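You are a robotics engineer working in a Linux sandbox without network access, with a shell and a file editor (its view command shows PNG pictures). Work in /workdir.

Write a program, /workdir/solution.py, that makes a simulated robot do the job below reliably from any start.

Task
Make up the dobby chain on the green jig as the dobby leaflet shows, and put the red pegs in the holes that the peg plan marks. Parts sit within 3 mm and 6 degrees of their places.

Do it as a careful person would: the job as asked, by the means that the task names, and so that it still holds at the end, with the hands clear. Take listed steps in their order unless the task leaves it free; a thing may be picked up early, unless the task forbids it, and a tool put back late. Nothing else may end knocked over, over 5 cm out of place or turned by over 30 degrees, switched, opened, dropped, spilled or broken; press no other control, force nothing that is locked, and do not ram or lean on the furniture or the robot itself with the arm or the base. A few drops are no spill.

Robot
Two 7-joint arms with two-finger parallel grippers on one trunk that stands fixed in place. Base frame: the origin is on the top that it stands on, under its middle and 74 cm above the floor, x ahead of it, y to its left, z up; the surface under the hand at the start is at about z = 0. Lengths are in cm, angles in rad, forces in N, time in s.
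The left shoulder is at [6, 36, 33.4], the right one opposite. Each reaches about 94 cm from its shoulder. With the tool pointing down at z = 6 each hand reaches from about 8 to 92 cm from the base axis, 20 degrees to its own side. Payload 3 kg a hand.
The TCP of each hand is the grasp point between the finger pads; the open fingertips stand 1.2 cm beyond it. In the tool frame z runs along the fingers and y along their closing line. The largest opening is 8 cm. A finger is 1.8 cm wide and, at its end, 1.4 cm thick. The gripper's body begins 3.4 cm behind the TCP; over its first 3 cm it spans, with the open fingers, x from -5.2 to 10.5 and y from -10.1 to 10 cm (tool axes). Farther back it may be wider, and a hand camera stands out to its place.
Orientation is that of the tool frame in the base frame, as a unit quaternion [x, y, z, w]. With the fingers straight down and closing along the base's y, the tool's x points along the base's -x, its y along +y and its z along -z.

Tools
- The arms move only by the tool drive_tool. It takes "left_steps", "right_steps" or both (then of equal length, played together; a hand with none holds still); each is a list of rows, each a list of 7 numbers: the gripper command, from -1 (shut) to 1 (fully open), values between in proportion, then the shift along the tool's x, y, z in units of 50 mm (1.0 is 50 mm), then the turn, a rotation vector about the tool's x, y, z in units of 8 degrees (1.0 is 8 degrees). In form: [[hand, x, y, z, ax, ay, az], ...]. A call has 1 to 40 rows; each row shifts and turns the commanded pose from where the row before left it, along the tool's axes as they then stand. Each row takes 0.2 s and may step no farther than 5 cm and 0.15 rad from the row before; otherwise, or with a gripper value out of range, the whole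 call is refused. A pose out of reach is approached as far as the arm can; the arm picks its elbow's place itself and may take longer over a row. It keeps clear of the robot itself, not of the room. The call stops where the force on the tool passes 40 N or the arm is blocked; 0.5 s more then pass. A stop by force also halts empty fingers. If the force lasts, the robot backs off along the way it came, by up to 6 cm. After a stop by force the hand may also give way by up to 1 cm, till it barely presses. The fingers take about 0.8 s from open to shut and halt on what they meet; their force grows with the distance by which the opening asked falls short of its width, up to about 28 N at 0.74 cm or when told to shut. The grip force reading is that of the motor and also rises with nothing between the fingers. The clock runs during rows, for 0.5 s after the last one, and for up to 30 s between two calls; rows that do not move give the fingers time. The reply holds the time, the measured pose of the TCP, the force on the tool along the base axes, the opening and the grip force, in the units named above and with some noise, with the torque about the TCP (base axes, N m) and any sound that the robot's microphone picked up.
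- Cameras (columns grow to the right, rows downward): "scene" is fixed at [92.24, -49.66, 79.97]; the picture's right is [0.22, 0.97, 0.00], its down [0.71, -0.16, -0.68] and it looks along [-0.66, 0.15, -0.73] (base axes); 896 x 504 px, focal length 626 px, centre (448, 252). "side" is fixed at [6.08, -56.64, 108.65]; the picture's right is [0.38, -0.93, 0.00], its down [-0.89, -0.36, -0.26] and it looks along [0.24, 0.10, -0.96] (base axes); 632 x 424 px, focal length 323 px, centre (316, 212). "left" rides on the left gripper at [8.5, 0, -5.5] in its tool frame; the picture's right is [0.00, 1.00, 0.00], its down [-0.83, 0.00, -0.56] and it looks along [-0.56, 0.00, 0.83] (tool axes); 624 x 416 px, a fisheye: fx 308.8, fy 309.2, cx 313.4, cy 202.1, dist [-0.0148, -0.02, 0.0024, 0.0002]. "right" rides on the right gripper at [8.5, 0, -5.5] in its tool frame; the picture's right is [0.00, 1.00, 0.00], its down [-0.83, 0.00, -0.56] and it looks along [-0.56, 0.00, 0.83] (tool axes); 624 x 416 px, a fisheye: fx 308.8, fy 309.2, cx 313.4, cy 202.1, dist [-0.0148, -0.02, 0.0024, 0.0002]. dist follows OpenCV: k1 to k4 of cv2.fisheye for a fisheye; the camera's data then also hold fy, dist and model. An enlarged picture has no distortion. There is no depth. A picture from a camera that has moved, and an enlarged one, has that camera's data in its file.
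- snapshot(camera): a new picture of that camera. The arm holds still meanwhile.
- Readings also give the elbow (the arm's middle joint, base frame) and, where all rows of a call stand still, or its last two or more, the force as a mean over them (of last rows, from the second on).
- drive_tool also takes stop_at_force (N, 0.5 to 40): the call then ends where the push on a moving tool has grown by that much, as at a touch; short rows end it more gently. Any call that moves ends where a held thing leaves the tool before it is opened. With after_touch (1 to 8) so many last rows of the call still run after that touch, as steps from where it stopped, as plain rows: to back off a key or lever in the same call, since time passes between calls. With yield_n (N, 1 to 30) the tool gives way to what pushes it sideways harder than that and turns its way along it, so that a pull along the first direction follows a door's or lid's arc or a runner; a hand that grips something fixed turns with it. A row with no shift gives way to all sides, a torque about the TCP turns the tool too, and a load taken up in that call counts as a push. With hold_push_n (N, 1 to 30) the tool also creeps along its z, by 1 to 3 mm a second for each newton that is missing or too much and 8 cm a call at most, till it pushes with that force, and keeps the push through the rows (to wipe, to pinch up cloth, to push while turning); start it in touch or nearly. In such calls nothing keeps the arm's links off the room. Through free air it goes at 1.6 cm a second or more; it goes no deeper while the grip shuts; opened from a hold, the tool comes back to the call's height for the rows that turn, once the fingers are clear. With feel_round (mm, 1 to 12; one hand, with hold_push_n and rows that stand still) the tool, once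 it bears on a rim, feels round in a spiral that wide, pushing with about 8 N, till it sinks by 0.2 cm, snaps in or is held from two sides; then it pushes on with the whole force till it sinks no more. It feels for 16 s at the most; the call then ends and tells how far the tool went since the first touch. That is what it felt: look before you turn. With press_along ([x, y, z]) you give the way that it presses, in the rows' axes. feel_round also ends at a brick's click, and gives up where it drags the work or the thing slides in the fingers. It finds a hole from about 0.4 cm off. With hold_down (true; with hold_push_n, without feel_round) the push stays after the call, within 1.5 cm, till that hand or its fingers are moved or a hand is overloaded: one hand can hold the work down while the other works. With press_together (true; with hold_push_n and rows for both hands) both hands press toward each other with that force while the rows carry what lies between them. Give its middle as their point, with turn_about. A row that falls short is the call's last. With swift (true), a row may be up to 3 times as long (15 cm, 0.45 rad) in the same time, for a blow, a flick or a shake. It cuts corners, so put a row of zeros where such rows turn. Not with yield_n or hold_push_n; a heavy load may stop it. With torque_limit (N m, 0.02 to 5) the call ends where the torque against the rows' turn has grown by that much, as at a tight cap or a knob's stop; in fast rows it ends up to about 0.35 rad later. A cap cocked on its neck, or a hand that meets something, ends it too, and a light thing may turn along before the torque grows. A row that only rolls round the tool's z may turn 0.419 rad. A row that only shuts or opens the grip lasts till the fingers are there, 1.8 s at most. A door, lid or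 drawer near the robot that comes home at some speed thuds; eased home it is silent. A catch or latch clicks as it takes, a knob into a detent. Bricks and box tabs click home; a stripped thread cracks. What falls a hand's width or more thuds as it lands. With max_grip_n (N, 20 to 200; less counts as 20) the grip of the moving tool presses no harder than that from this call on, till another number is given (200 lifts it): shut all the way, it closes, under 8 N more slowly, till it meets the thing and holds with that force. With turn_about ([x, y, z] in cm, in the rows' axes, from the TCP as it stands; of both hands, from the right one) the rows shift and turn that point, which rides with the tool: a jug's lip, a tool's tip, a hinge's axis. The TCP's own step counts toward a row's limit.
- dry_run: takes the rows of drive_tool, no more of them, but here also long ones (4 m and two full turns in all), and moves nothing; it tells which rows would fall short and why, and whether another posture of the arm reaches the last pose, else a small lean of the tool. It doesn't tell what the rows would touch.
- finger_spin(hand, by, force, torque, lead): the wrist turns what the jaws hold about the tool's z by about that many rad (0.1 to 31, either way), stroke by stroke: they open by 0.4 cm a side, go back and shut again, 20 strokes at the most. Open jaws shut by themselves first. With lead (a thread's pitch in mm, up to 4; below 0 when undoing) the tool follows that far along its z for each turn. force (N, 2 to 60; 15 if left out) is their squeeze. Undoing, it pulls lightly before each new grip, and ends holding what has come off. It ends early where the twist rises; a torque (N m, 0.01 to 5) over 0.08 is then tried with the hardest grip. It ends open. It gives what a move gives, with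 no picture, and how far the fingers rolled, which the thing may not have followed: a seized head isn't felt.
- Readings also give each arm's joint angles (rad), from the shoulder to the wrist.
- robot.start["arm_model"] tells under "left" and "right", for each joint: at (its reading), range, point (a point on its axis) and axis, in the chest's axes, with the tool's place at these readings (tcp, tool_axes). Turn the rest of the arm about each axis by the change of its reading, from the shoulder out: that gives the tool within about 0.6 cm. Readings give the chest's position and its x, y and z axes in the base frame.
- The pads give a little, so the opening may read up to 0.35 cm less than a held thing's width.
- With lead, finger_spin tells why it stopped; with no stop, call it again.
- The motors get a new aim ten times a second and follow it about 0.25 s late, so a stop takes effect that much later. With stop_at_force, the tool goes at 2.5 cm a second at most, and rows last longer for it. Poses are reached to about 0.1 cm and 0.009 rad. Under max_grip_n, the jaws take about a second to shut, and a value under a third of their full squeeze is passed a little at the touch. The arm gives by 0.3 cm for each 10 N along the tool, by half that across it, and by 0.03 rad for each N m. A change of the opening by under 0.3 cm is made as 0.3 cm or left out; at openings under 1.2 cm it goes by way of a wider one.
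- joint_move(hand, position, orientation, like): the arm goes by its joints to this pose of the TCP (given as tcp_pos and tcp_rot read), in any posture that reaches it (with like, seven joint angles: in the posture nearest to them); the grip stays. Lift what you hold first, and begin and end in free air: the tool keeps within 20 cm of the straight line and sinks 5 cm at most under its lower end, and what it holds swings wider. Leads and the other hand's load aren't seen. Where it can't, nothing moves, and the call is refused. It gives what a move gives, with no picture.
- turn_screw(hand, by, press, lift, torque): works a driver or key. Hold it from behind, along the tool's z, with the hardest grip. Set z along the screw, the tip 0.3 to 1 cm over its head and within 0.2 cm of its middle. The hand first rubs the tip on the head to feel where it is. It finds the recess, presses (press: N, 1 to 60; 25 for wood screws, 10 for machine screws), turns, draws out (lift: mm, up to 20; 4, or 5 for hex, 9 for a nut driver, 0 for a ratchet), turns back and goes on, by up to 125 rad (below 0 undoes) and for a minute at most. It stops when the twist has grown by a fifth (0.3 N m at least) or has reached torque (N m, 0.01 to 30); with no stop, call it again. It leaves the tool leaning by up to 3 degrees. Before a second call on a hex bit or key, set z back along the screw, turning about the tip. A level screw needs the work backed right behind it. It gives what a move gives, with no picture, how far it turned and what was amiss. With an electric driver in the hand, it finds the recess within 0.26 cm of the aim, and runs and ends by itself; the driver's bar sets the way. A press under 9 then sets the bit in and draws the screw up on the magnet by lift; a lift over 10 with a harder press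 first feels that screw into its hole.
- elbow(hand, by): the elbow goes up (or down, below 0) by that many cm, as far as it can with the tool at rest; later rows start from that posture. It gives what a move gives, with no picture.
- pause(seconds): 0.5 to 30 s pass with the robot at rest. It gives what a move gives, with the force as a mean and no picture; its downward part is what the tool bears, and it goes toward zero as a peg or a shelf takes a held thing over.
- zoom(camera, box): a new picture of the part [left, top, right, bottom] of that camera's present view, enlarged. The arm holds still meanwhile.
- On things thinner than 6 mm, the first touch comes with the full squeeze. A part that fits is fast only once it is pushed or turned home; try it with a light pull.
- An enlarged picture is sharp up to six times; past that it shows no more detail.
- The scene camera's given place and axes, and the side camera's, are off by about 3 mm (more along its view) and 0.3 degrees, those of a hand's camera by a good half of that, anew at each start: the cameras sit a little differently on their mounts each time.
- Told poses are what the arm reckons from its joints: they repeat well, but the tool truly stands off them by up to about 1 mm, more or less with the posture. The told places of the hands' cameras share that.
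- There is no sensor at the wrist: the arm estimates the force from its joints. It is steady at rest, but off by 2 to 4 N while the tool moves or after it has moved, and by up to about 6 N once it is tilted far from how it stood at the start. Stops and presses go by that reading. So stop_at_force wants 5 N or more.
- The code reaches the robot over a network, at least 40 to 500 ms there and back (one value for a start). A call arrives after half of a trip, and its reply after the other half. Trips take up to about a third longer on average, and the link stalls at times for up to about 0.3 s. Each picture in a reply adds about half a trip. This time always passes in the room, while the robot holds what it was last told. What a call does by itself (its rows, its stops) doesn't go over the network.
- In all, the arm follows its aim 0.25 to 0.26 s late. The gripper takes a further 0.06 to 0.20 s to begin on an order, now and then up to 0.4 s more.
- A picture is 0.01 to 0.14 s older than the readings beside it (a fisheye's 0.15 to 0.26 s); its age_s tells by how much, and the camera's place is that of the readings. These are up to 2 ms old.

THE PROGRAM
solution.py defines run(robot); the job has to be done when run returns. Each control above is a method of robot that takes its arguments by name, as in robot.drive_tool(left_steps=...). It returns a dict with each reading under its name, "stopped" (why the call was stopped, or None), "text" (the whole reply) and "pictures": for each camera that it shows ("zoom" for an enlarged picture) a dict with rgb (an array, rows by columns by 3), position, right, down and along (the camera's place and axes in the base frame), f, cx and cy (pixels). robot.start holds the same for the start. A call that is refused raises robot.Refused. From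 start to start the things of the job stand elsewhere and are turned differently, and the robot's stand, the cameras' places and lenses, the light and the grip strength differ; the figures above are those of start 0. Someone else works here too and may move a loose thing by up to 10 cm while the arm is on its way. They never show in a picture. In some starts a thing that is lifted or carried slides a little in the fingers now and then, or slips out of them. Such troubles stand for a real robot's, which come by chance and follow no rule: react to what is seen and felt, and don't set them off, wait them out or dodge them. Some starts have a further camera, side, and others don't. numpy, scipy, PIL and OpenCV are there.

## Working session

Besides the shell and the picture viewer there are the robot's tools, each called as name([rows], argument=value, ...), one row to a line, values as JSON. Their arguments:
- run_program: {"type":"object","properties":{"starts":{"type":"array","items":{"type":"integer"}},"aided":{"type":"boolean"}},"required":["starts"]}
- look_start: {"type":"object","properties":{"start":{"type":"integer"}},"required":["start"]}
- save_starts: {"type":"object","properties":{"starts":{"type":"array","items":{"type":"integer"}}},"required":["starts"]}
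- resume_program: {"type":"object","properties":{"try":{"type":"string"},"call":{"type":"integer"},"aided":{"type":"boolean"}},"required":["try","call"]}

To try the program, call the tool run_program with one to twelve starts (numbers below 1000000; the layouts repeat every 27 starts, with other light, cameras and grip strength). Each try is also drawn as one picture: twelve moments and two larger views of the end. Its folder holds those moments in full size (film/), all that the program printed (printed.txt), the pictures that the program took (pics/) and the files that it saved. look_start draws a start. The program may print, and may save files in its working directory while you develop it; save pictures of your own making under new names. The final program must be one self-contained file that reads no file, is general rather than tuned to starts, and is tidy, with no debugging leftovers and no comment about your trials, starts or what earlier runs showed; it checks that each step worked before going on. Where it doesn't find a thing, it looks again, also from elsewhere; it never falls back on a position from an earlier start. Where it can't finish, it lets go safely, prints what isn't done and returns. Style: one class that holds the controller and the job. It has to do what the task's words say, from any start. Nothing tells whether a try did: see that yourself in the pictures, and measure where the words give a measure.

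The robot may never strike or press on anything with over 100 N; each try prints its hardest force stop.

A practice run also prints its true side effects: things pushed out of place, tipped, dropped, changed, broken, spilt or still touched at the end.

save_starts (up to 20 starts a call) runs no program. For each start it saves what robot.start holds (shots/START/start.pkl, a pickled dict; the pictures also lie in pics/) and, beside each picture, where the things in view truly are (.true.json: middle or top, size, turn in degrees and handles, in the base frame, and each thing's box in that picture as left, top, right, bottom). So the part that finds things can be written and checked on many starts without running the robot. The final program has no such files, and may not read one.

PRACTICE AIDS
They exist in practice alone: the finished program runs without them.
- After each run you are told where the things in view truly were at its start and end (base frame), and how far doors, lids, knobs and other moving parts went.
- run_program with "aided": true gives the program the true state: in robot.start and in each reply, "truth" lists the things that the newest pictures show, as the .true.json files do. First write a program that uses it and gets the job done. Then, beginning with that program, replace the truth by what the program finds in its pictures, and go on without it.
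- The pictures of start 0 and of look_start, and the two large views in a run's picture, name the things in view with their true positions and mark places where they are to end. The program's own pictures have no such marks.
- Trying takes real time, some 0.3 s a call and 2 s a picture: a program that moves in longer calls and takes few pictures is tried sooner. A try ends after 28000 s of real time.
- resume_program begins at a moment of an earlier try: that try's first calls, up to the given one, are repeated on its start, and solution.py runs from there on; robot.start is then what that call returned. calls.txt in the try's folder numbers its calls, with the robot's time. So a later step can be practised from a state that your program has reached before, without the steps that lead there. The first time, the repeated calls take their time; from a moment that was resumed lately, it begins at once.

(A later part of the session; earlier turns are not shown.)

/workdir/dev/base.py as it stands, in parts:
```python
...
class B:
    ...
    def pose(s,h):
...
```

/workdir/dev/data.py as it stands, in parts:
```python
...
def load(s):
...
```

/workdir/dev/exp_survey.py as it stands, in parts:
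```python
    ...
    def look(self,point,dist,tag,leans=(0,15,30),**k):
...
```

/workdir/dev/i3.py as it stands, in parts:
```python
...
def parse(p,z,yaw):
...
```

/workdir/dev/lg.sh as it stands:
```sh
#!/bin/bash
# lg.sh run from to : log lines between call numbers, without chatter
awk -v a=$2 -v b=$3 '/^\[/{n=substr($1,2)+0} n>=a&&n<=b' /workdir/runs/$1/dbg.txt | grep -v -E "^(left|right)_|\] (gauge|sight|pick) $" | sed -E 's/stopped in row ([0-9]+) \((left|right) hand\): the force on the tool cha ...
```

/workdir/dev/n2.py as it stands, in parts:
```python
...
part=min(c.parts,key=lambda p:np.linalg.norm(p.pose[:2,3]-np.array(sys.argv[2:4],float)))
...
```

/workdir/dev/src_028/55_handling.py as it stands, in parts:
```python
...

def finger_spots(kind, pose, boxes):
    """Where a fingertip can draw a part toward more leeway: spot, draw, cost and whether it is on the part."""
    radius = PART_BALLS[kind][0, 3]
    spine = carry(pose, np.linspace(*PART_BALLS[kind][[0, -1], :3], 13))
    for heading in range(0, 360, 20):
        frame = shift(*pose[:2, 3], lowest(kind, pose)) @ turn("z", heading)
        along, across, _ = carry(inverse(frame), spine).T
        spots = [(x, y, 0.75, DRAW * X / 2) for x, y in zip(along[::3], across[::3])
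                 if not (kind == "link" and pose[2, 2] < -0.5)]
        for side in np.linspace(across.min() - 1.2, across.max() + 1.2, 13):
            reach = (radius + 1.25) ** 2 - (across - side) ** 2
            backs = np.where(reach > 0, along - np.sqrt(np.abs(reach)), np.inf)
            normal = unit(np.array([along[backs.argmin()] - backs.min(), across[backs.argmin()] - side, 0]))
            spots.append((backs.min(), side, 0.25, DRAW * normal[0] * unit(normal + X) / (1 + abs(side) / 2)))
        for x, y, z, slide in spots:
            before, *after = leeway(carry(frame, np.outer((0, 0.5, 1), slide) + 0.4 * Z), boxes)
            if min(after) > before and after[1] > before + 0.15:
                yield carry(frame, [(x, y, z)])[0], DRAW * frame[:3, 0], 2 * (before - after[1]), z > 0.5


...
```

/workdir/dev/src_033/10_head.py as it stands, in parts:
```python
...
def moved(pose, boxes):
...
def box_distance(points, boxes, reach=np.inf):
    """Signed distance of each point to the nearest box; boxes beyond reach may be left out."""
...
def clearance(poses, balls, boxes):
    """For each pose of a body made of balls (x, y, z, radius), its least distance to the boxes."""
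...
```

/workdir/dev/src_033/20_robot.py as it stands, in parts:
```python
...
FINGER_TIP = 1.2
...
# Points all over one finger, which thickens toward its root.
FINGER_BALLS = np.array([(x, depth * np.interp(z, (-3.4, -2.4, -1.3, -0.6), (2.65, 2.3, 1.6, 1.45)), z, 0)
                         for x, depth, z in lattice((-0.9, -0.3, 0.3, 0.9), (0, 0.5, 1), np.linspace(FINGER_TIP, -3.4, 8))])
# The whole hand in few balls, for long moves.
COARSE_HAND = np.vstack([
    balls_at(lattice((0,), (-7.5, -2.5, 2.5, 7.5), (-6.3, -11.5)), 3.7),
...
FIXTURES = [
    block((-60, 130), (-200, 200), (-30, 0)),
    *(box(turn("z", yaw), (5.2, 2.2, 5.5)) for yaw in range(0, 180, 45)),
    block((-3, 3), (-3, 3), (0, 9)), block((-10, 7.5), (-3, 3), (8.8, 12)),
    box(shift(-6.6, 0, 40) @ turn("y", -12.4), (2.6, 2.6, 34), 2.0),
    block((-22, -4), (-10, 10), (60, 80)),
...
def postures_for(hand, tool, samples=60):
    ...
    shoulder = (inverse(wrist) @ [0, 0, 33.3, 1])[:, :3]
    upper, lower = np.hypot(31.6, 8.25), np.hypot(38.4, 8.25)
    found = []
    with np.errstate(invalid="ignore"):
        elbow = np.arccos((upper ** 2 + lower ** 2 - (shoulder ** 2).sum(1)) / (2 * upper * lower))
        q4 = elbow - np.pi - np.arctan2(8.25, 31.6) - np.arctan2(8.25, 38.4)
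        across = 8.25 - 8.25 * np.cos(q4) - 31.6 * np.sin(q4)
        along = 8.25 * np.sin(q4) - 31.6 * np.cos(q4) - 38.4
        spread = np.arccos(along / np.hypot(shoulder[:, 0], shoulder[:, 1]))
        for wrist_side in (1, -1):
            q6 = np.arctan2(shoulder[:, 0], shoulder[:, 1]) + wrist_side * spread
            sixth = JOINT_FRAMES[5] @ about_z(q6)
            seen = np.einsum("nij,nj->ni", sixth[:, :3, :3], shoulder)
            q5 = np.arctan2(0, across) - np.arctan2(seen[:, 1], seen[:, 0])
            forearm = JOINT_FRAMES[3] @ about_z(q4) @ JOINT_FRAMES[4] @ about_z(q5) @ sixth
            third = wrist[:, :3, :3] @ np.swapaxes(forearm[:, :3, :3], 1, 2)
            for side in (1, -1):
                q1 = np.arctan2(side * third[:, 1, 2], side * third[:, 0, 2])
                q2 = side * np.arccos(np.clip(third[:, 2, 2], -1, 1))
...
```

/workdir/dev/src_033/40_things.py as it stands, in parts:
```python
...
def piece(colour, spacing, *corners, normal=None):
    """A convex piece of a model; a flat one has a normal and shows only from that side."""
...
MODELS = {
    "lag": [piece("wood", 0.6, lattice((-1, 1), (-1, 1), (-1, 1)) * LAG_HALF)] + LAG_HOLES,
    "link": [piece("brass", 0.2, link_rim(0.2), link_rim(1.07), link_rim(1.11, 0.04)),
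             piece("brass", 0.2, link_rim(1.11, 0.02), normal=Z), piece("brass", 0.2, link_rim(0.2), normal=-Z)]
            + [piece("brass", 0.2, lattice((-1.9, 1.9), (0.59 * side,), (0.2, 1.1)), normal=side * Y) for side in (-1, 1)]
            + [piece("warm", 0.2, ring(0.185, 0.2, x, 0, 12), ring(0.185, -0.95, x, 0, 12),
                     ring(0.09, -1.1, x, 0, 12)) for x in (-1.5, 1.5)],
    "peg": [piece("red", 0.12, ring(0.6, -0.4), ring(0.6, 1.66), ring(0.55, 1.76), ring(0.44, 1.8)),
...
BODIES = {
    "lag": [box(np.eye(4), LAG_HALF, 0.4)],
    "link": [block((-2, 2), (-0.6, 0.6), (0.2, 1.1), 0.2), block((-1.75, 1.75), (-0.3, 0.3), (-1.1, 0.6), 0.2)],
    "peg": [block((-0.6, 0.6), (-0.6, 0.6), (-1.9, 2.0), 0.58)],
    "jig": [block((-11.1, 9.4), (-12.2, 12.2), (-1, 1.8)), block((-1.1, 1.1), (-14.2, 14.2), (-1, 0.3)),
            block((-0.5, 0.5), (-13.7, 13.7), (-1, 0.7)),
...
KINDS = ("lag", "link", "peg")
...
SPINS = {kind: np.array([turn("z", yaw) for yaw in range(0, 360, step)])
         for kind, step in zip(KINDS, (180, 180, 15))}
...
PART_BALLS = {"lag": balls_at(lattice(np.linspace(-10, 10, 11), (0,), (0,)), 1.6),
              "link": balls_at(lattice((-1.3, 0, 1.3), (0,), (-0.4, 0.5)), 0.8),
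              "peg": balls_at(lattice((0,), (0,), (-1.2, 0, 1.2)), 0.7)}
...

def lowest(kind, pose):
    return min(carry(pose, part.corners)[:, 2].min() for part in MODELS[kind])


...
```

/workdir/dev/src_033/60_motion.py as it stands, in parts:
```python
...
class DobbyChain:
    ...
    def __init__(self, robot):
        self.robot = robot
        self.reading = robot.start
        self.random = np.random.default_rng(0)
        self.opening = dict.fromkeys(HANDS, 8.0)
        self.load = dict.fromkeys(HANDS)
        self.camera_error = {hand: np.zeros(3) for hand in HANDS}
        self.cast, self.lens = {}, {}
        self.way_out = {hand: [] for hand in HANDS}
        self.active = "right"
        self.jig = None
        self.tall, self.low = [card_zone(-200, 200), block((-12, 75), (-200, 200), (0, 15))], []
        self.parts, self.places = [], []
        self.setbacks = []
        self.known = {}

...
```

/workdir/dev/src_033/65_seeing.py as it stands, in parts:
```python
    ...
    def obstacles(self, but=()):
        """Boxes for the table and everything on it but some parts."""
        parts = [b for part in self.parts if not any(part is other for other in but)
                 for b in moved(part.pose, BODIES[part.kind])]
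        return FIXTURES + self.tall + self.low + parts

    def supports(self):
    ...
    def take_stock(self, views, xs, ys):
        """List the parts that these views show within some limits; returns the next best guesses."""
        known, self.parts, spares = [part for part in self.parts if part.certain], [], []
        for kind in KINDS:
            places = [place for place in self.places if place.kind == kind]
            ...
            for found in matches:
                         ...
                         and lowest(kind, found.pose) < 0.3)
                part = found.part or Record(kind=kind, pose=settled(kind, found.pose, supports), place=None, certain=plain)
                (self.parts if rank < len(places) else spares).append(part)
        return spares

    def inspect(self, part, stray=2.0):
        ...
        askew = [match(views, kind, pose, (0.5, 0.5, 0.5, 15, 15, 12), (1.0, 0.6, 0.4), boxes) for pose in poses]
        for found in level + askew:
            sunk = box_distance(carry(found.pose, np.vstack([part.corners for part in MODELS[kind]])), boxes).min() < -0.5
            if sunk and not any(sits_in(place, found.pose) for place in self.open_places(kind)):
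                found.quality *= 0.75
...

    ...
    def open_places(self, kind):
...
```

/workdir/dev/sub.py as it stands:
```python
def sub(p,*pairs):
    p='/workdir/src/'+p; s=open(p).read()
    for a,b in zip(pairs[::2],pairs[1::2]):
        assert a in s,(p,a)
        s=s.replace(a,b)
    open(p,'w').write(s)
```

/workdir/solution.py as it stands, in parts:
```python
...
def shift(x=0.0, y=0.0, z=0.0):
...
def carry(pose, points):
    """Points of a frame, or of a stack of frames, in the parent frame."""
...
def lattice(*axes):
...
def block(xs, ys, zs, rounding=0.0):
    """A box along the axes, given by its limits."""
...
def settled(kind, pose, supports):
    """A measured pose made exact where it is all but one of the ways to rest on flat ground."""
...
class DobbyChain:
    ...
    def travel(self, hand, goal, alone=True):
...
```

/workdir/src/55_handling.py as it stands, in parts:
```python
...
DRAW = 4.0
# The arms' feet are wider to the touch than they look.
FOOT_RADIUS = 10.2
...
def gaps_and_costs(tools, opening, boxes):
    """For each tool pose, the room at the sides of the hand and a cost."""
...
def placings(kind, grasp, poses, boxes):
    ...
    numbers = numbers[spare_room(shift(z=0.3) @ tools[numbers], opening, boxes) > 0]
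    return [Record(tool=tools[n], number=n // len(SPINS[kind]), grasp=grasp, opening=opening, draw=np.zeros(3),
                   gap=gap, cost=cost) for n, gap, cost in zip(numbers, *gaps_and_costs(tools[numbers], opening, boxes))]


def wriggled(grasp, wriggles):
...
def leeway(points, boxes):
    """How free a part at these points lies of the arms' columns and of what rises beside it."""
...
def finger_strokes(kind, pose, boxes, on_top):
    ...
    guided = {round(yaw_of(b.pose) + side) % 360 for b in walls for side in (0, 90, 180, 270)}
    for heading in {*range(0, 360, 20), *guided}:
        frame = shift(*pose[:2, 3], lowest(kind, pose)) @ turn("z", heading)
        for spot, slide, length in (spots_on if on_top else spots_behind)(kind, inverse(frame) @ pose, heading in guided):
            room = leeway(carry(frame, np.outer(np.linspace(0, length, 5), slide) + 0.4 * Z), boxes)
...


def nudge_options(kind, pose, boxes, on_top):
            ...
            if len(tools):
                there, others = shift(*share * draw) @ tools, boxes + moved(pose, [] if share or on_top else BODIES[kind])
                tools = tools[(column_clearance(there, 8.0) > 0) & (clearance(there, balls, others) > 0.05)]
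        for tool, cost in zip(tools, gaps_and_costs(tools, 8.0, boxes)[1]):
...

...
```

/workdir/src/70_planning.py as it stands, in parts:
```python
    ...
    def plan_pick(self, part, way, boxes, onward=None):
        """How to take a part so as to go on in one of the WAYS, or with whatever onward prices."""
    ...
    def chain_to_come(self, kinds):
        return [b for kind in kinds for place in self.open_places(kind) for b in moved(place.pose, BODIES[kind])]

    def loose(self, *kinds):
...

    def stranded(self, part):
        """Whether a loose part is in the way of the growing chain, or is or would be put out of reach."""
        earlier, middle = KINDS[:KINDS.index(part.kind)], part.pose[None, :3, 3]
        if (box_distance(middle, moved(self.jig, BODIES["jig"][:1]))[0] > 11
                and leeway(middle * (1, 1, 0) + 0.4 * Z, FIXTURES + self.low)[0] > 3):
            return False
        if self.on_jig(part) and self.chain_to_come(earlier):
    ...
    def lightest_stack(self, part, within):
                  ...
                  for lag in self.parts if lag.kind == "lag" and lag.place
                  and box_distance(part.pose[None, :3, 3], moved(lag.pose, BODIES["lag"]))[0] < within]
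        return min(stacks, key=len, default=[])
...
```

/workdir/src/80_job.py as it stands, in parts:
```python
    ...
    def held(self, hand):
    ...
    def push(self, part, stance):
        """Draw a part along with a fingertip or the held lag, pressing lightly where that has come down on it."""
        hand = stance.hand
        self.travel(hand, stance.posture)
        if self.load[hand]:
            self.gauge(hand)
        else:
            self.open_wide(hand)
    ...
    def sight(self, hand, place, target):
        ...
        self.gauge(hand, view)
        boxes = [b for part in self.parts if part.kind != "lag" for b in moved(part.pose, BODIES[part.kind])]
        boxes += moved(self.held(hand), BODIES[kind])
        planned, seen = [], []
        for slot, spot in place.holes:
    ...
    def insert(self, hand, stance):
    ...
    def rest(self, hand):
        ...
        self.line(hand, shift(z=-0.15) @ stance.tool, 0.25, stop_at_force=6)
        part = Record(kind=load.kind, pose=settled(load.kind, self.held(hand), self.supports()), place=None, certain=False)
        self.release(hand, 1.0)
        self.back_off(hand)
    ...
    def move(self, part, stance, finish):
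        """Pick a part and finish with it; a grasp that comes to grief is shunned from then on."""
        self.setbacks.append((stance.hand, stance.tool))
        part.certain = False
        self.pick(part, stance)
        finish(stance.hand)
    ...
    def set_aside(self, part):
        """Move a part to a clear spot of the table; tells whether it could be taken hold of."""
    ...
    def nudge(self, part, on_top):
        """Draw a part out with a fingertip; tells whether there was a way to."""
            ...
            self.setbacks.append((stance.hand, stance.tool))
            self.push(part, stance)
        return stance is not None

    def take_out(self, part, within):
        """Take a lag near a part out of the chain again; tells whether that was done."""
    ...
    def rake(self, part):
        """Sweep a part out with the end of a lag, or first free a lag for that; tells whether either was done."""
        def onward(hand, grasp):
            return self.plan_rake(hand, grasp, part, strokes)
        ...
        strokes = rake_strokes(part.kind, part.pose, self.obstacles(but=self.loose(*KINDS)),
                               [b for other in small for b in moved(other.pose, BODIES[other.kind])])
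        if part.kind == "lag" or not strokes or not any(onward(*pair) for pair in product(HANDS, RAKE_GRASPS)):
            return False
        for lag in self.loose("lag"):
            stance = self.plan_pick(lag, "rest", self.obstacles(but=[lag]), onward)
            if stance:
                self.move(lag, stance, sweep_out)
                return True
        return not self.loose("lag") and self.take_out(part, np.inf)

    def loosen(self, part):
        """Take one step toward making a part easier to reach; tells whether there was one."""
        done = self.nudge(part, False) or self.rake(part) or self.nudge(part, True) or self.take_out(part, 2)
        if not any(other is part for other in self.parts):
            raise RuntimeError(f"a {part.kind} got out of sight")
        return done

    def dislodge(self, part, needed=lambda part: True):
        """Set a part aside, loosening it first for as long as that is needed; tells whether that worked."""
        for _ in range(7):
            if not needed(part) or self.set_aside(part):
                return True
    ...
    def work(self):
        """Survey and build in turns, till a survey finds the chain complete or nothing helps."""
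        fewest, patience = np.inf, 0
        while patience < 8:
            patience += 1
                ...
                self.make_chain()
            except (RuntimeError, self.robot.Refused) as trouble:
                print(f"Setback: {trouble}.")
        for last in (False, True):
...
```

```bash
cd /workdir && cat > /tmp/e.py <<'E'
exec(open('dev/sub.py').read())
sub('80_job.py',
'''        """Sweep a part out with the end of a lag, or first free a lag for that; tells whether either was done."""
''','''        """Sweep a part out with the end of a lag, if need be one from the chain; tells whether that was done."""
''',
'''        for lag in self.loose("lag"):
            stance = self.plan_pick(lag, "rest", self.obstacles(but=[lag]), onward)
            if stance:
                self.move(lag, stance, sweep_out)
                return True
        return not self.loose("lag") and self.take_out(part, np.inf)

    def loosen(self, part):
        """Take one step toward making a part easier to reach; tells whether there was one."""
        done = self.nudge(part, False) or self.rake(part) or self.nudge(part, True) or self.take_out(part, 2)
        if not any(other is part for other in self.parts):
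            raise RuntimeError(f"a {part.kind} got out of sight")
        return done
''','''        if not self.loose("lag"):
            self.take_out(part, np.inf)
        for lag in self.loose("lag"):
            stance = self.plan_pick(lag, "rest", self.obstacles(but=[lag]), onward)
            if stance:
                self.move(lag, stance, sweep_out)
                return True
        return False

    def loosen(self, part):
        """Clear the ground round a part that is hard to reach and try one remedy; tells whether there was one.

        A remedy that has brought no gain at this spot lets the others go first.
        """
        def times_in_vain(name):
            return sum(tried == name and np.linalg.norm((pose - part.pose)[:2, 3]) < 3 for tried, pose in self.in_vain)

        remedies = {"push": lambda: self.nudge(part, False), "drag": lambda: self.nudge(part, True),
                    "rake": lambda: self.rake(part), "make room": lambda: self.take_out(part, 2)}
        for other in self.loose("link", "peg"):
            if other is not part and clearance(other.pose, PART_BALLS[other.kind], body(part)) < 3.5:
                self.set_aside(other)
        for name in sorted(remedies, key=times_in_vain):
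            before = self.leeway_of(part)
            self.in_vain.append((name, part.pose))
            if remedies[name]():
                if not any(other is part for other in self.parts):
                    raise RuntimeError(f"a {part.kind} got out of sight")
                if self.leeway_of(part) > before + 0.2:
                    self.in_vain.pop()
                return True
        return False
''',
'''        for _ in range(7):
            if not needed''','''        for _ in range(9):
            if not needed''',
'''[b for other in small for b in moved(other.pose, BODIES[other.kind])])''','''body(*small))''',
'''        boxes = [b for part in self.parts if part.kind != "lag" for b in moved(part.pose, BODIES[part.kind])]
        boxes += moved(self.held(hand), BODIES[kind])
''','''        boxes = body(*[part for part in self.parts if part.kind != "lag"]) + moved(self.held(hand), BODIES[kind])
''')
sub('40_things.py','''def lowest(kind, pose):
''','''def body(*things):
    """The boxes that some parts, or places for parts, take up."""
    return [b for thing in things for b in moved(thing.pose, BODIES[thing.kind])]


def lowest(kind, pose):
''')
sub('60_motion.py','self.setbacks = []','self.setbacks, self.in_vain = [], []')
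sub('65_seeing.py','''        parts = [b for part in self.parts if not any(part is other for other in but)
                 for b in moved(part.pose, BODIES[part.kind])]
        return FIXTURES + self.tall + self.low + parts
''','''        parts = [part for part in self.parts if not any(part is other for other in but)]
        return FIXTURES + self.tall + self.low + body(*parts)
''')
sub('70_planning.py','''        return [b for kind in kinds for place in self.open_places(kind) for b in moved(place.pose, BODIES[kind])]
''','''        return body(*[place for kind in kinds for place in self.open_places(kind)])
''',
'''    def stranded(self, part):
''','''    def leeway_of(self, part):
        foot = np.r_[part.pose[:2, 3], lowest(part.kind, part.pose) + 0.4]
        return leeway(foot[None], self.obstacles(but=self.loose(*KINDS)))[0]

    def stranded(self, part):
''',
'''        if (box_distance(middle, moved(self.jig, BODIES["jig"][:1]))[0] > 11
                and leeway(middle * (1, 1, 0) + 0.4 * Z, FIXTURES + self.low)[0] > 3):
''','''        if box_distance(middle, moved(self.jig, BODIES["jig"][:1]))[0] > 11 and self.leeway_of(part) > 3:
''',
'''box_distance(part.pose[None, :3, 3], moved(lag.pose, BODIES["lag"]))[0] < within''','''box_distance(part.pose[None, :3, 3], body(lag))[0] < within''')
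E
python3 /tmp/e.py; grep -n "\bbody\b" src/*.py | grep -v '"""' | cut -c1-140;  python3 dev/n2.py 033_start93:202 5 -23 6 | head -5;  python3 dev/n2.py 033_start45:145 17.3 -32 6 | head -5; python3 dev/n2.py 033_start93:202 36.8 -10.9 6 | head -9
```

```text
src/20_robot.py:36:# The gripper's body, wrist and camera in the tool frame.
src/40_things.py:64:# The ways a part may rest, by the height of its coloured body over the ground: that body's
src/40_things.py:94:def body(*things):
src/50_finding.py:181:    body = moved(pose, [block((-1.9, 1.9), (-0.6, 0.6), (0.2, 1.1))])
src/50_finding.py:184:        seen = points[visible(view, points, [*boxes, *body])]
src/65_seeing.py:95:        return FIXTURES + self.tall + self.low + body(*parts)
src/70_planning.py:137:        return body(*[place for kind in kinds for place in self.open_places(kind)])
src/70_planning.py:166:                  and box_distance(part.pose[None, :3, 3], body(lag))[0] < within]
src/80_job.py:116:        boxes = body(*[part for part in self.parts if part.kind != "lag"]) + moved(self.held(hand), BODIES[kind])
src/80_job.py:275:                               body(*small))
src/80_job.py:298:            if other is not part and clearance(other.pose, PART_BALLS[other.kind], body(part)) < 3.5:
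link [  4.97 -23.1    1.1 ] [0.96 0.29 0.  ] [0. 0. 1.] stranded True
       left finger [  7.72 -24.09   1.02] draw [-3.76  1.37  0.  ] cost -4.0 price -2.7 z [-0.45 -0.53 -0.72] y [-0.77  0.64  0.  ]
   behind True 1.5s
       left finger [  5.93 -22.18   2.11] draw [0.69 3.94 0.  ] cost -4.1 price -4.0 z [ 0.  0. -1.] y [0.94 0.34 0.  ]
   top True 0.8s
peg [ 17.31 -31.92   0.6 ] [ 0.  0. -1.] [0.92 0.4  0.  ] stranded True
       left finger [ 17.07 -29.87   0.66] draw [ 3.06 -2.57  0.  ] cost -1.9 price -1.2 z [-0.24 -0.04 -0.97] y [ 0.17 -0.98  0.  ]
   behind True 1.7s
       left finger [ 17.68 -31.44   1.31] draw [3.06 2.57 0.  ] cost -4.1 price -3.2 z [-0.24  0.   -0.97] y [-0. -1.  0.]
   top True 0.7s
peg [ 36.76 -10.88   0.6 ] [ 0. -0. -1.] [ 1.   -0.01  0.  ] stranded True
   behind False 2.5s
       left finger [ 38.62 -11.51   1.1 ] draw [ 3.06 -2.57  0.  ] cost -3.0 price -2.9 z [ 0.  0. -1.] y [ 1. -0.  0.]
   top True 1.1s
   rake strokes 0 1.7s
```

```bash
cd /workdir && cat > /tmp/e.py <<'E'
exec(open('dev/sub.py').read())
sub('50_finding.py','    body = moved(pose, [block((-1.9','    bar = moved(pose, [block((-1.9','[*boxes, *body]','[*boxes, *bar]')
E
python3 /tmp/e.py; dev/build.sh dev/dbg.py; python3 -m pyflakes solution.py 2>&1 | head -5; python3 -c "import solution"
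```

```text
python3.13: No module named pyflakes
```

run_program(starts=[2010,2016], aided=true)

```text
start 2010: the program ran to its end; ended at 1587 s after 980 calls; force stops 0; side effects: none; picture: runs/034_start2010/film.png
truly, at the start (base frame, cm): dobby lag middle [32.3, 20.9, 0.9], turned -3.0 degrees; dobby lag middle [33.5, 26.6, 0.9], turned 2.0 degrees; dobby lag middle [34.0, 32.2, 0.9], turned 5.0 degrees; dobby lag middle [35.2, 39.5, 0.9], turned -3.0 degrees; brass link middle [5.0, -23.0, 1.1], turned -73.0 degrees; brass link middle [49.9, -33.9, 1.1], turned 8.0 degrees; brass link middle [16.8, -29.3, 1.1], turned -90.0 degrees; brass link middle [32.6, -42.0, 1.1], turned 163.0 degrees; brass link middle [8.2, -11.1, 1.1], turned 163.0 degrees; brass link middle [10.5, -23.9, 1.1], turned -139.0 degrees; dobby peg middle [48.6, -23.6, 1.8], turned 135.0 degrees; dobby peg middle [36.8, -10.9, 0.6], turned 89.0 degrees; dobby peg middle [18.2, -12.8, 1.8], turned -158.0 degrees; dobby peg middle [26.8, -12.5, 0.6], turned -2.0 degrees; dobby peg middle [44.3, -5.0, 1.8], turned 44.0 degrees; dobby peg middle [45.0, -1.4, 1.8], turned 109.0 degrees
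truly, at the end (base frame, cm): dobby lag middle [31.3, 2.0, 2.7], turned 90.0 degrees; dobby lag middle [40.1, 2.0, 2.7], turned 90.0 degrees; dobby lag middle [35.7, 2.0, 2.7], turned -90.0 degrees; dobby lag middle [26.9, 2.0, 2.7], turned -90.0 degrees; brass link middle [33.5, 11.6, 3.4], turned -89.0 degrees; brass link middle [29.0, 11.5, 3.4], turned 90.0 degrees; brass link middle [29.1, -7.6, 3.4], turned 89.0 degrees; brass link middle [37.9, -7.6, 3.4], turned -90.0 degrees; brass link middle [37.8, 11.6, 3.4], turned -90.0 degrees; brass link middle [33.5, -7.6, 3.4], turned -89.0 degrees; dobby peg middle [40.0, 0.5, 4.0], turned 165.0 degrees; dobby peg middle [26.8, 8.9, 4.0], turned -149.0 degrees; dobby peg middle [35.6, 3.4, 4.0], turned -128.0 degrees; dobby peg middle [35.6, 0.6, 4.0], turned 77.0 degrees; dobby peg middle [31.3, 3.3, 4.0], turned 74.0 degrees; dobby peg middle [26.8, 6.1, 4.0], turned 139.0 degrees
The chain is made up and pegged.
calls 980 time 1586.5 cpu 274 stops [] feel_round:5 refused:2 no route:0 ] hand_over:4 ] push done:3 ] survey done:2

start 2016: the program ran to its end; ended at 1787 s after 1053 calls; force stops 0; side effects: none; picture: runs/034_start2016/film.png
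truly, at the start (base frame, cm): dobby lag middle [20.4, -6.0, 0.9], turned 175.0 degrees; dobby lag middle [34.7, 0.0, 0.9], turned 5.0 degrees; dobby lag middle [16.1, 6.2, 0.9], turned -2.0 degrees; dobby lag middle [42.5, 9.4, 0.9], turned 6.0 degrees; brass link middle [47.4, -54.7, 1.1], turned -132.0 degrees; brass link middle [45.5, -29.6, 1.1], turned -107.0 degrees; brass link middle [50.3, -66.8, 1.1], turned 95.0 degrees; brass link middle [20.8, -30.9, 1.1], turned 171.0 degrees; brass link middle [34.0, -68.5, 1.1], turned 14.0 degrees; brass link middle [4.1, -50.8, 1.1], turned 154.0 degrees; dobby peg middle [37.2, -36.4, 1.8], turned -34.0 degrees; dobby peg middle [17.3, -32.0, 0.6], turned 113.0 degrees; dobby peg middle [49.3, -35.2, 1.8], turned -119.0 degrees; dobby peg middle [21.1, -24.9, 1.8], turned 27.0 degrees; dobby peg middle [46.5, -21.1, 0.6], turned -94.0 degrees; dobby peg middle [24.6, -67.1, 1.8], turned -111.0 degrees
truly, at the end (base frame, cm): dobby lag middle [26.9, -23.0, 2.7], turned 90.0 degrees; dobby lag middle [31.3, -23.0, 2.7], turned 90.0 degrees; dobby lag middle [40.1, -23.0, 2.7], turned -90.0 degrees; dobby lag middle [35.7, -23.0, 2.7], turned -90.0 degrees; brass link middle [33.4, -13.4, 3.4], turned 90.0 degrees; brass link middle [33.4, -32.6, 3.4], turned -90.0 degrees; brass link middle [29.1, -13.4, 3.4], turned 88.0 degrees; brass link middle [37.8, -13.5, 3.4], turned 91.0 degrees; brass link middle [29.1, -32.6, 3.4], turned -92.0 degrees; brass link middle [37.8, -32.6, 3.4], turned -90.0 degrees; dobby peg middle [40.1, -24.4, 4.0], turned -3.0 degrees; dobby peg middle [31.3, -21.6, 4.0], turned 68.0 degrees; dobby peg middle [31.2, -18.9, 4.0], turned -74.0 degrees; dobby peg middle [26.9,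 -18.7, 4.0], turned 44.0 degrees; dobby peg middle [26.9, -15.9, 4.0], turned -117.0 degrees; dobby peg middle [35.6, -30.1, 4.0], turned 24.0 degrees
Setback: the left hand closed on 0.0 cm instead of a lag.
Setback: a peg is no longer where it was seen.
The chain is made up and pegged.
calls 1053 time 1786.4 cpu 411 stops [] feel_round:2 refused:11 no route:0 ] hand_over:3 ] push done:3 ] survey done:4
```

```bash
cd /workdir && for r in 2010 2016; do echo == $r; grep -E '^\[[0-9]+\] (push|loosen [lp]|rake [lp]|set_aside [lp]|!! (pick|push|insert|rest))' runs/034_start$r/dbg.txt | sed -E 's/ +/ /g; s/\[ /[/g; s/ \]/]/g' | cut -c1-120; done; grep -h '!! refused' runs/034_start2016/dbg.txt | cut -c1-190 | head -4; awk 'length>120{print FILENAME": "FNR": "length}' src/*.py
```

```text
== 2010
[192] set_aside link [5.06 -23.02 1.1] z[0. 0. 1.] yaw16.8
[192] loosen link [5.06 -23.02 1.1] z[0. 0. 1.] yaw16.8
[192] set_aside link [10.51 -23.93 1.1] z[0. 0. 1.] yaw131.4
[220] push left draw [-3.06 2.57 0.] cost -4.6 tool [3.75 -21.54 1.74] z[-0.35 -0.6 -0.72] yaw-120.0
[239] push done 3.7s [4.01 -19.82 1.1] z[0. -0. -1.] yaw17.1
[239] set_aside peg [36.82 -10.83 0.6] z[1. -0.01 0.] yaw-0.7
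[239] loosen peg [36.82 -10.83 0.6] z[1. -0.01 0.] yaw-0.7
[239] push left draw [3.06 -2.57 0.] cost -2.6 tool [42.07 -11.44 2.1] z[0. 0. -1.] yaw90.0
[258] push done 2.0s [37.11 -11.08 0.6] z[1. -0.01 0.] yaw-0.3
[258] set_aside peg [37.11 -11.08 0.6] z[1. -0.01 0.] yaw-0.3
[258] loosen peg [37.11 -11.08 0.6] z[1. -0.01 0.] yaw-0.3
[258] push left draw [3.06 -2.57 0.] cost -3.8 tool [34.28 -11.68 2.1] z[0. 0. -1.] yaw90.0
[275] push done 1.7s [37.38 -11.98 0.6] z[0.96 0.27 0.] yaw15.5
== 2016
[143] set_aside peg [17.37 -31.93 0.6] z[0.92 0.4 0.] yaw23.5
[143] loosen peg [17.37 -31.93 0.6] z[0.92 0.4 0.] yaw23.5
[143] set_aside link [20.8 -30.93 1.1] z[0. 0. 1.] yaw80.4
[176] push left draw [3.06 -2.57 0.] cost -2.2 tool [16.17 -25.37 1.63] z[-0.24 -0.04 -0.97] yaw10.0
[197] push done 2.6s [17.8 -34.11 0.6] z[1. 0.04 0.] yaw2.2
[197] set_aside peg [17.8 -34.11 0.6] z[1. 0.04 0.] yaw2.2
[197] loosen peg [17.8 -34.11 0.6] z[1. 0.04 0.] yaw2.2
[197] rake peg [17.8 -34.11 0.6] z[1. 0.04 0.] yaw2.2
[208] !! pick the left hand closed on 0.0 cm instead of a lag
[242] set_aside peg [17.8 -34.11 0.6] z[1. 0.04 0.] yaw2.2
[242] loosen peg [17.8 -34.11 0.6] z[1. 0.04 0.] yaw2.2
[242] rake peg [17.8 -34.11 0.6] z[1. 0.04 0.] yaw2.2
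[253] push right draw [0. 12.5 0.] cost -1.9 tool [26.37 -36.7 6.44] z[0.12 -0. -0.99] yaw-0.0
[307] push done 4.3s [17.77 -34.12 0.6] z[1. 0.04 0.] yaw2.3
[307] set_aside peg [17.77 -34.12 0.6] z[1. 0.04 0.] yaw2.3
[307] loosen peg [17.77 -34.12 0.6] z[1. 0.04 0.] yaw2.3
[307] rake peg [17.77 -34.12 0.6] z[1. 0.04 0.] yaw2.3
[318] push left draw [-2.17 12.31 0.] cost -0.1 tool [26.77 -35.23 6.7] z[-0.14 -0.02 -0.99] yaw-169.9
[358] push done 5.0s [18.22 -23.48 0.6] z[0.99 -0.15 0.] yaw-8.8
[673] !! pick a peg is no longer where it was seen
[254] !! refused joint_move it found no way there; nothing moved [-0.92 -0.1   0.76  2.64 -2.56 -0.36 -0.39] [ 1.11  0.4  -0.2   2.22 -0.31  0.37  1.1 ]
[256] !! refused joint_move it found no way there; nothing moved [-0.92 -0.1   0.76  2.64 -2.56 -0.36 -0.39] [ 0.12  0.14  0.25  2.44 -1.41  0.    0.34]
[257] !! refused joint_move it found no way there; nothing moved [-0.4   0.02  0.51  2.54 -1.98 -0.18 -0.03] [ 0.12  0.14  0.25  2.44 -1.41  0.    0.34]
[260] !! refused joint_move it found no way there; nothing moved [-0.92 -0.1   0.76  2.64 -2.56 -0.36 -0.39] [-0.15  0.01  0.26  2.54 -1.96 -0.18 -0.06]
src/20_robot.py: 45: 124
src/40_things.py: 28: 122
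src/55_handling.py: 42: 121
src/55_handling.py: 150: 122
src/55_handling.py: 172: 122
src/65_seeing.py: 160: 123
src/65_seeing.py: 180: 122
src/80_job.py: 175: 123
```

```bash
cd /workdir && dev/lg.sh 034_start2016 252 284 130 | grep -v -E 'fit (peg|link)|refused' | tail -n 22; echo; dev/lg.sh 034_start2016 320 332 130 | grep -E 'drive|gauge|fit lag' | head -12
```

```text
[266] drive right 5 {'stop_at_force': 10} [ 26.4 -36.71 10.33] w 2.52 F [-0.7 -0.6 1.5] t 480.1 
[267] drive right 20 {'stop_at_force': 6} [ 26.4 -36.74 9.19] w 2.52 F [-0.2 0.5 -0.7] t 485.1 
[268] drive right 1 [ 26.4 -36.74 9.18] w 2.52 F [-0.3 0.6 -0.7] t 486.0 
[269] drive right 32 {'stop_at_force': 12} [ 26.39 -36.66 9.17] w 2.52 F [ 0. 0.9 -0.5] t 486.8 
[269] !! short 1: the arm would meet the robot's body; short by 0.3 cm and 0.0 rad)
right joints allow a turn about the tool's z of: [0.0, -1.047]
chest position: [0.01, -0.01, 33.39]
chest axes: [[1.0, 0.0, 0.0], [
[270] drive right 3 [ 26.37 -36.66 12.89] w 2.52 F [ 1.6 1.1 -2.4] t 488.1 
[271] drive right 4 [ 28.64 -32.28 15.21] w 2.52 F [ 0.5 -0.4 -1.1] t 489.5 
[271] rest right
[274] joint right 0 [ 38.83 -17.87 18.02] w 2.52 F [-1.4 -0.8 0. ] t 491.9 
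[276] joint right 0 [ 41.98 -11.59 19.37] w 2.52 F [ 0.1 -1.4 0.7] t 493.3 
[277] joint right 0 [43.81 -6.21 19.57] w 2.52 F [ 0.3 -1. -0.8] t 494.6 
[278] joint right 0 [37.53 8.89 11.57] w 2.52 F [ 0.5 -0.4 1.8] t 497.8 
[279] drive right 6 {'stop_at_force': 10} [37.54 8.93 6. ] w 2.52 F [-1. -1. -0.6] t 500.7 
[280] drive right 16 {'stop_at_force': 6} [37.45 9. 2.36] w 2.52 F [-0.5 0.3 0. ] t 504.8 TOUCH r16
[281] drive right 1 [37.43 8.91 2.36] w 3.51 F [-0.2 -0.8 1.3] t 505.8 
[282] drive right 3 [37.47 8.86 6.05] w 3.51 F [1.1 0.9 0.2] t 507.1 
[283] drive right 4 [37.55 9. 11.51] w 3.51 F [ 0.5 0.1 -0.2] t 508.5 
[283] inspect lag [37.45 9.03 0.9 ] z[0. 0. 1.] yaw0.0
[284] joint right 0 [41.41 9.05 21.59] w 3.51 F [-1.3 -2.2 0.5] t 510.7 

[323] fit lag q0.72 n109 moved [0.04 0.02 0.03] [-0.03 0.2 0. ] | err [-0.04 -0.04 0. ] tyaw 10.0 ttilt 22
[323] gauge done 0.1s tool in part [ 0.14 -0.02 1.54] z[-0.5 -0. -0.87] yaw-179.9
[324] drive left 5 {'stop_at_force': 10} [ 26.82 -35.3 10.43] w 2.52 F [-0.5 0.4 -1.3] t 582.8 
[325] drive left 19 {'stop_at_force': 6} [ 26.87 -35.23 6.81] w 2.52 F [ 0.7 -0.8 -0.9] t 587.3 
[326] drive left 1 [ 26.88 -35.23 6.83] w 2.52 F [ 0.8 -0.7 -0.9] t 588.1 
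[327] drive left 32 {'stop_at_force': 12} [ 24.62 -22.92 6.88] w 2.52 F [-1.2 -1. -0.9] t 595.2 
[328] drive left 3 [ 24.57 -22.98 10.65] w 2.52 F [ 0.2 0.8 -1.8] t 596.6 
[329] drive left 7 [ 29.2 -30.8 15.41] w 2.52 F [-0.8 -0.7 -0.6] t 598.8 
```

```bash
cd /workdir && cat > /tmp/e.py <<'E'
exec(open('dev/sub.py').read())
sub('55_handling.py',"# The arms' feet are wider to the touch than they look.","# How far a held part keeps from the axis of an arm's foot.",
'''    return [Record(tool=tools[n], number=n // len(SPINS[kind]), grasp=grasp, opening=opening, draw=np.zeros(3),
                   gap=gap, cost=cost) for n, gap, cost in zip(numbers, *gaps_and_costs(tools[numbers], opening, boxes))]
''','''    return [Record(tool=tools[n], number=n // len(SPINS[kind]), grasp=grasp, opening=opening, draw=np.zeros(3),
                   gap=gap, cost=cost)
            for n, gap, cost in zip(numbers, *gaps_and_costs(tools[numbers], opening, boxes))]
''',
'''    for heading in {*range(0, 360, 20), *guided}:
''','''    spots = spots_on if on_top else spots_behind
    for heading in {*range(0, 360, 20), *guided}:
''','(spots_on if on_top else spots_behind)(kind,','spots(kind,',
'''                there, others = shift(*share * draw) @ tools, boxes + moved(pose, [] if share or on_top else BODIES[kind])
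''','''                there = shift(*share * draw) @ tools
                others = boxes if share or on_top else boxes + moved(pose, BODIES[kind])
''')
sub('20_robot.py','''FINGER_BALLS = np.array([(x, depth * np.interp(z, (-3.4, -2.4, -1.3, -0.6), (2.65, 2.3, 1.6, 1.45)), z, 0)
                         for x, depth, z in lattice((-0.9, -0.3, 0.3, 0.9), (0, 0.5, 1), np.linspace(FINGER_TIP, -3.4, 8))])
''','''FINGER_BALLS = np.array([
    (x, depth * np.interp(z, (-3.4, -2.4, -1.3, -0.6), (2.65, 2.3, 1.6, 1.45)), z, 0)
    for x, depth, z in lattice((-0.9, -0.3, 0.3, 0.9), (0, 0.5, 1), np.linspace(FINGER_TIP, -3.4, 8))])
''','''        spread = np.arccos(along''','''        swing = np.arccos(along''','wrist_side * spread','wrist_side * swing')
sub('40_things.py','''normal=side * Y) for side in (-1, 1)]
            + [piece("warm"''','''normal=side * Y)
               for side in (-1, 1)]
            + [piece("warm"''')
sub('65_seeing.py','''                part = found.part or Record(kind=kind, pose=settled(kind, found.pose, supports), place=None, certain=plain)
                (self.parts if rank < len(places) else spares).append(part)
''','''                fresh = Record(kind=kind, pose=settled(kind, found.pose, supports), place=None, certain=plain)
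                (self.parts if rank < len(places) else spares).append(found.part or fresh)
''','''        for found in level + askew:
            sunk = box_distance(carry(found.pose, np.vstack([part.corners for part in MODELS[kind]])), boxes).min() < -0.5
''','''        corners = np.vstack([piece.corners for piece in MODELS[kind]])
        for found in level + askew:
            sunk = box_distance(carry(found.pose, corners), boxes).min() < -0.5
''')
sub('80_job.py','''        part = Record(kind=load.kind, pose=settled(load.kind, self.held(hand), self.supports()), place=None, certain=False)
''','''        pose = settled(load.kind, self.held(hand), self.supports())
        part = Record(kind=load.kind, pose=pose, place=None, certain=False)
''','''        hand = stance.hand
        self.travel(hand, stance.posture)
        if self.load[hand]:
''','''        hand = stance.hand
        self.setbacks.insert(0, (hand, stance.tool))
        self.travel(hand, stance.posture)
        if self.load[hand]:
''','''            self.setbacks.append((stance.hand, stance.tool))
            self.push(part, stance)
''','''            self.push(part, stance)
''','''            except (RuntimeError, self.robot.Refused) as trouble:
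                print(f"Setback: {trouble}.")''','''            except troubles as trouble:
                print(f"Setback: {trouble}.")''',
'''            except (RuntimeError, self.robot.Refused) as trouble:
                print(f"Setback while''','''            except troubles as trouble:
                print(f"Setback while''',
'''        fewest, patience = np.inf, 0
''','''        troubles = RuntimeError, ValueError, self.robot.Refused
        fewest, patience = np.inf, 0
''')
E
python3 /tmp/e.py; sed -i 's/np.vstack(\[piece.corners for piece in MODELS\[kind\]\])/np.vstack([each.corners for each in MODELS[kind]])/' src/65_seeing.py; awk 'length>120{print FILENAME": "FNR": "length}' src/*.py; dev/build.sh; python3 - <<'E'
import ast,re,collections
s=open('/workdir/solution.py').read(); t=ast.parse(s)
names=collections.Counter(re.findall(r'[A-Za-z_]\w*',s))
defs=[n.name for n in ast.walk(t) if isinstance(n,ast.FunctionDef)]+[x.id for n in t.body if isinstance(n,ast.Assign) for a in n.targets for x in ast.walk(a) if isinstance(x,ast.Name)]
print('unused:',[d for d in defs if names[d]<2])
E
dev/build.sh dev/dbg.py; python3 -c "import solution"
```

```text
unused: ['on_level', 'run', '__init__']
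```

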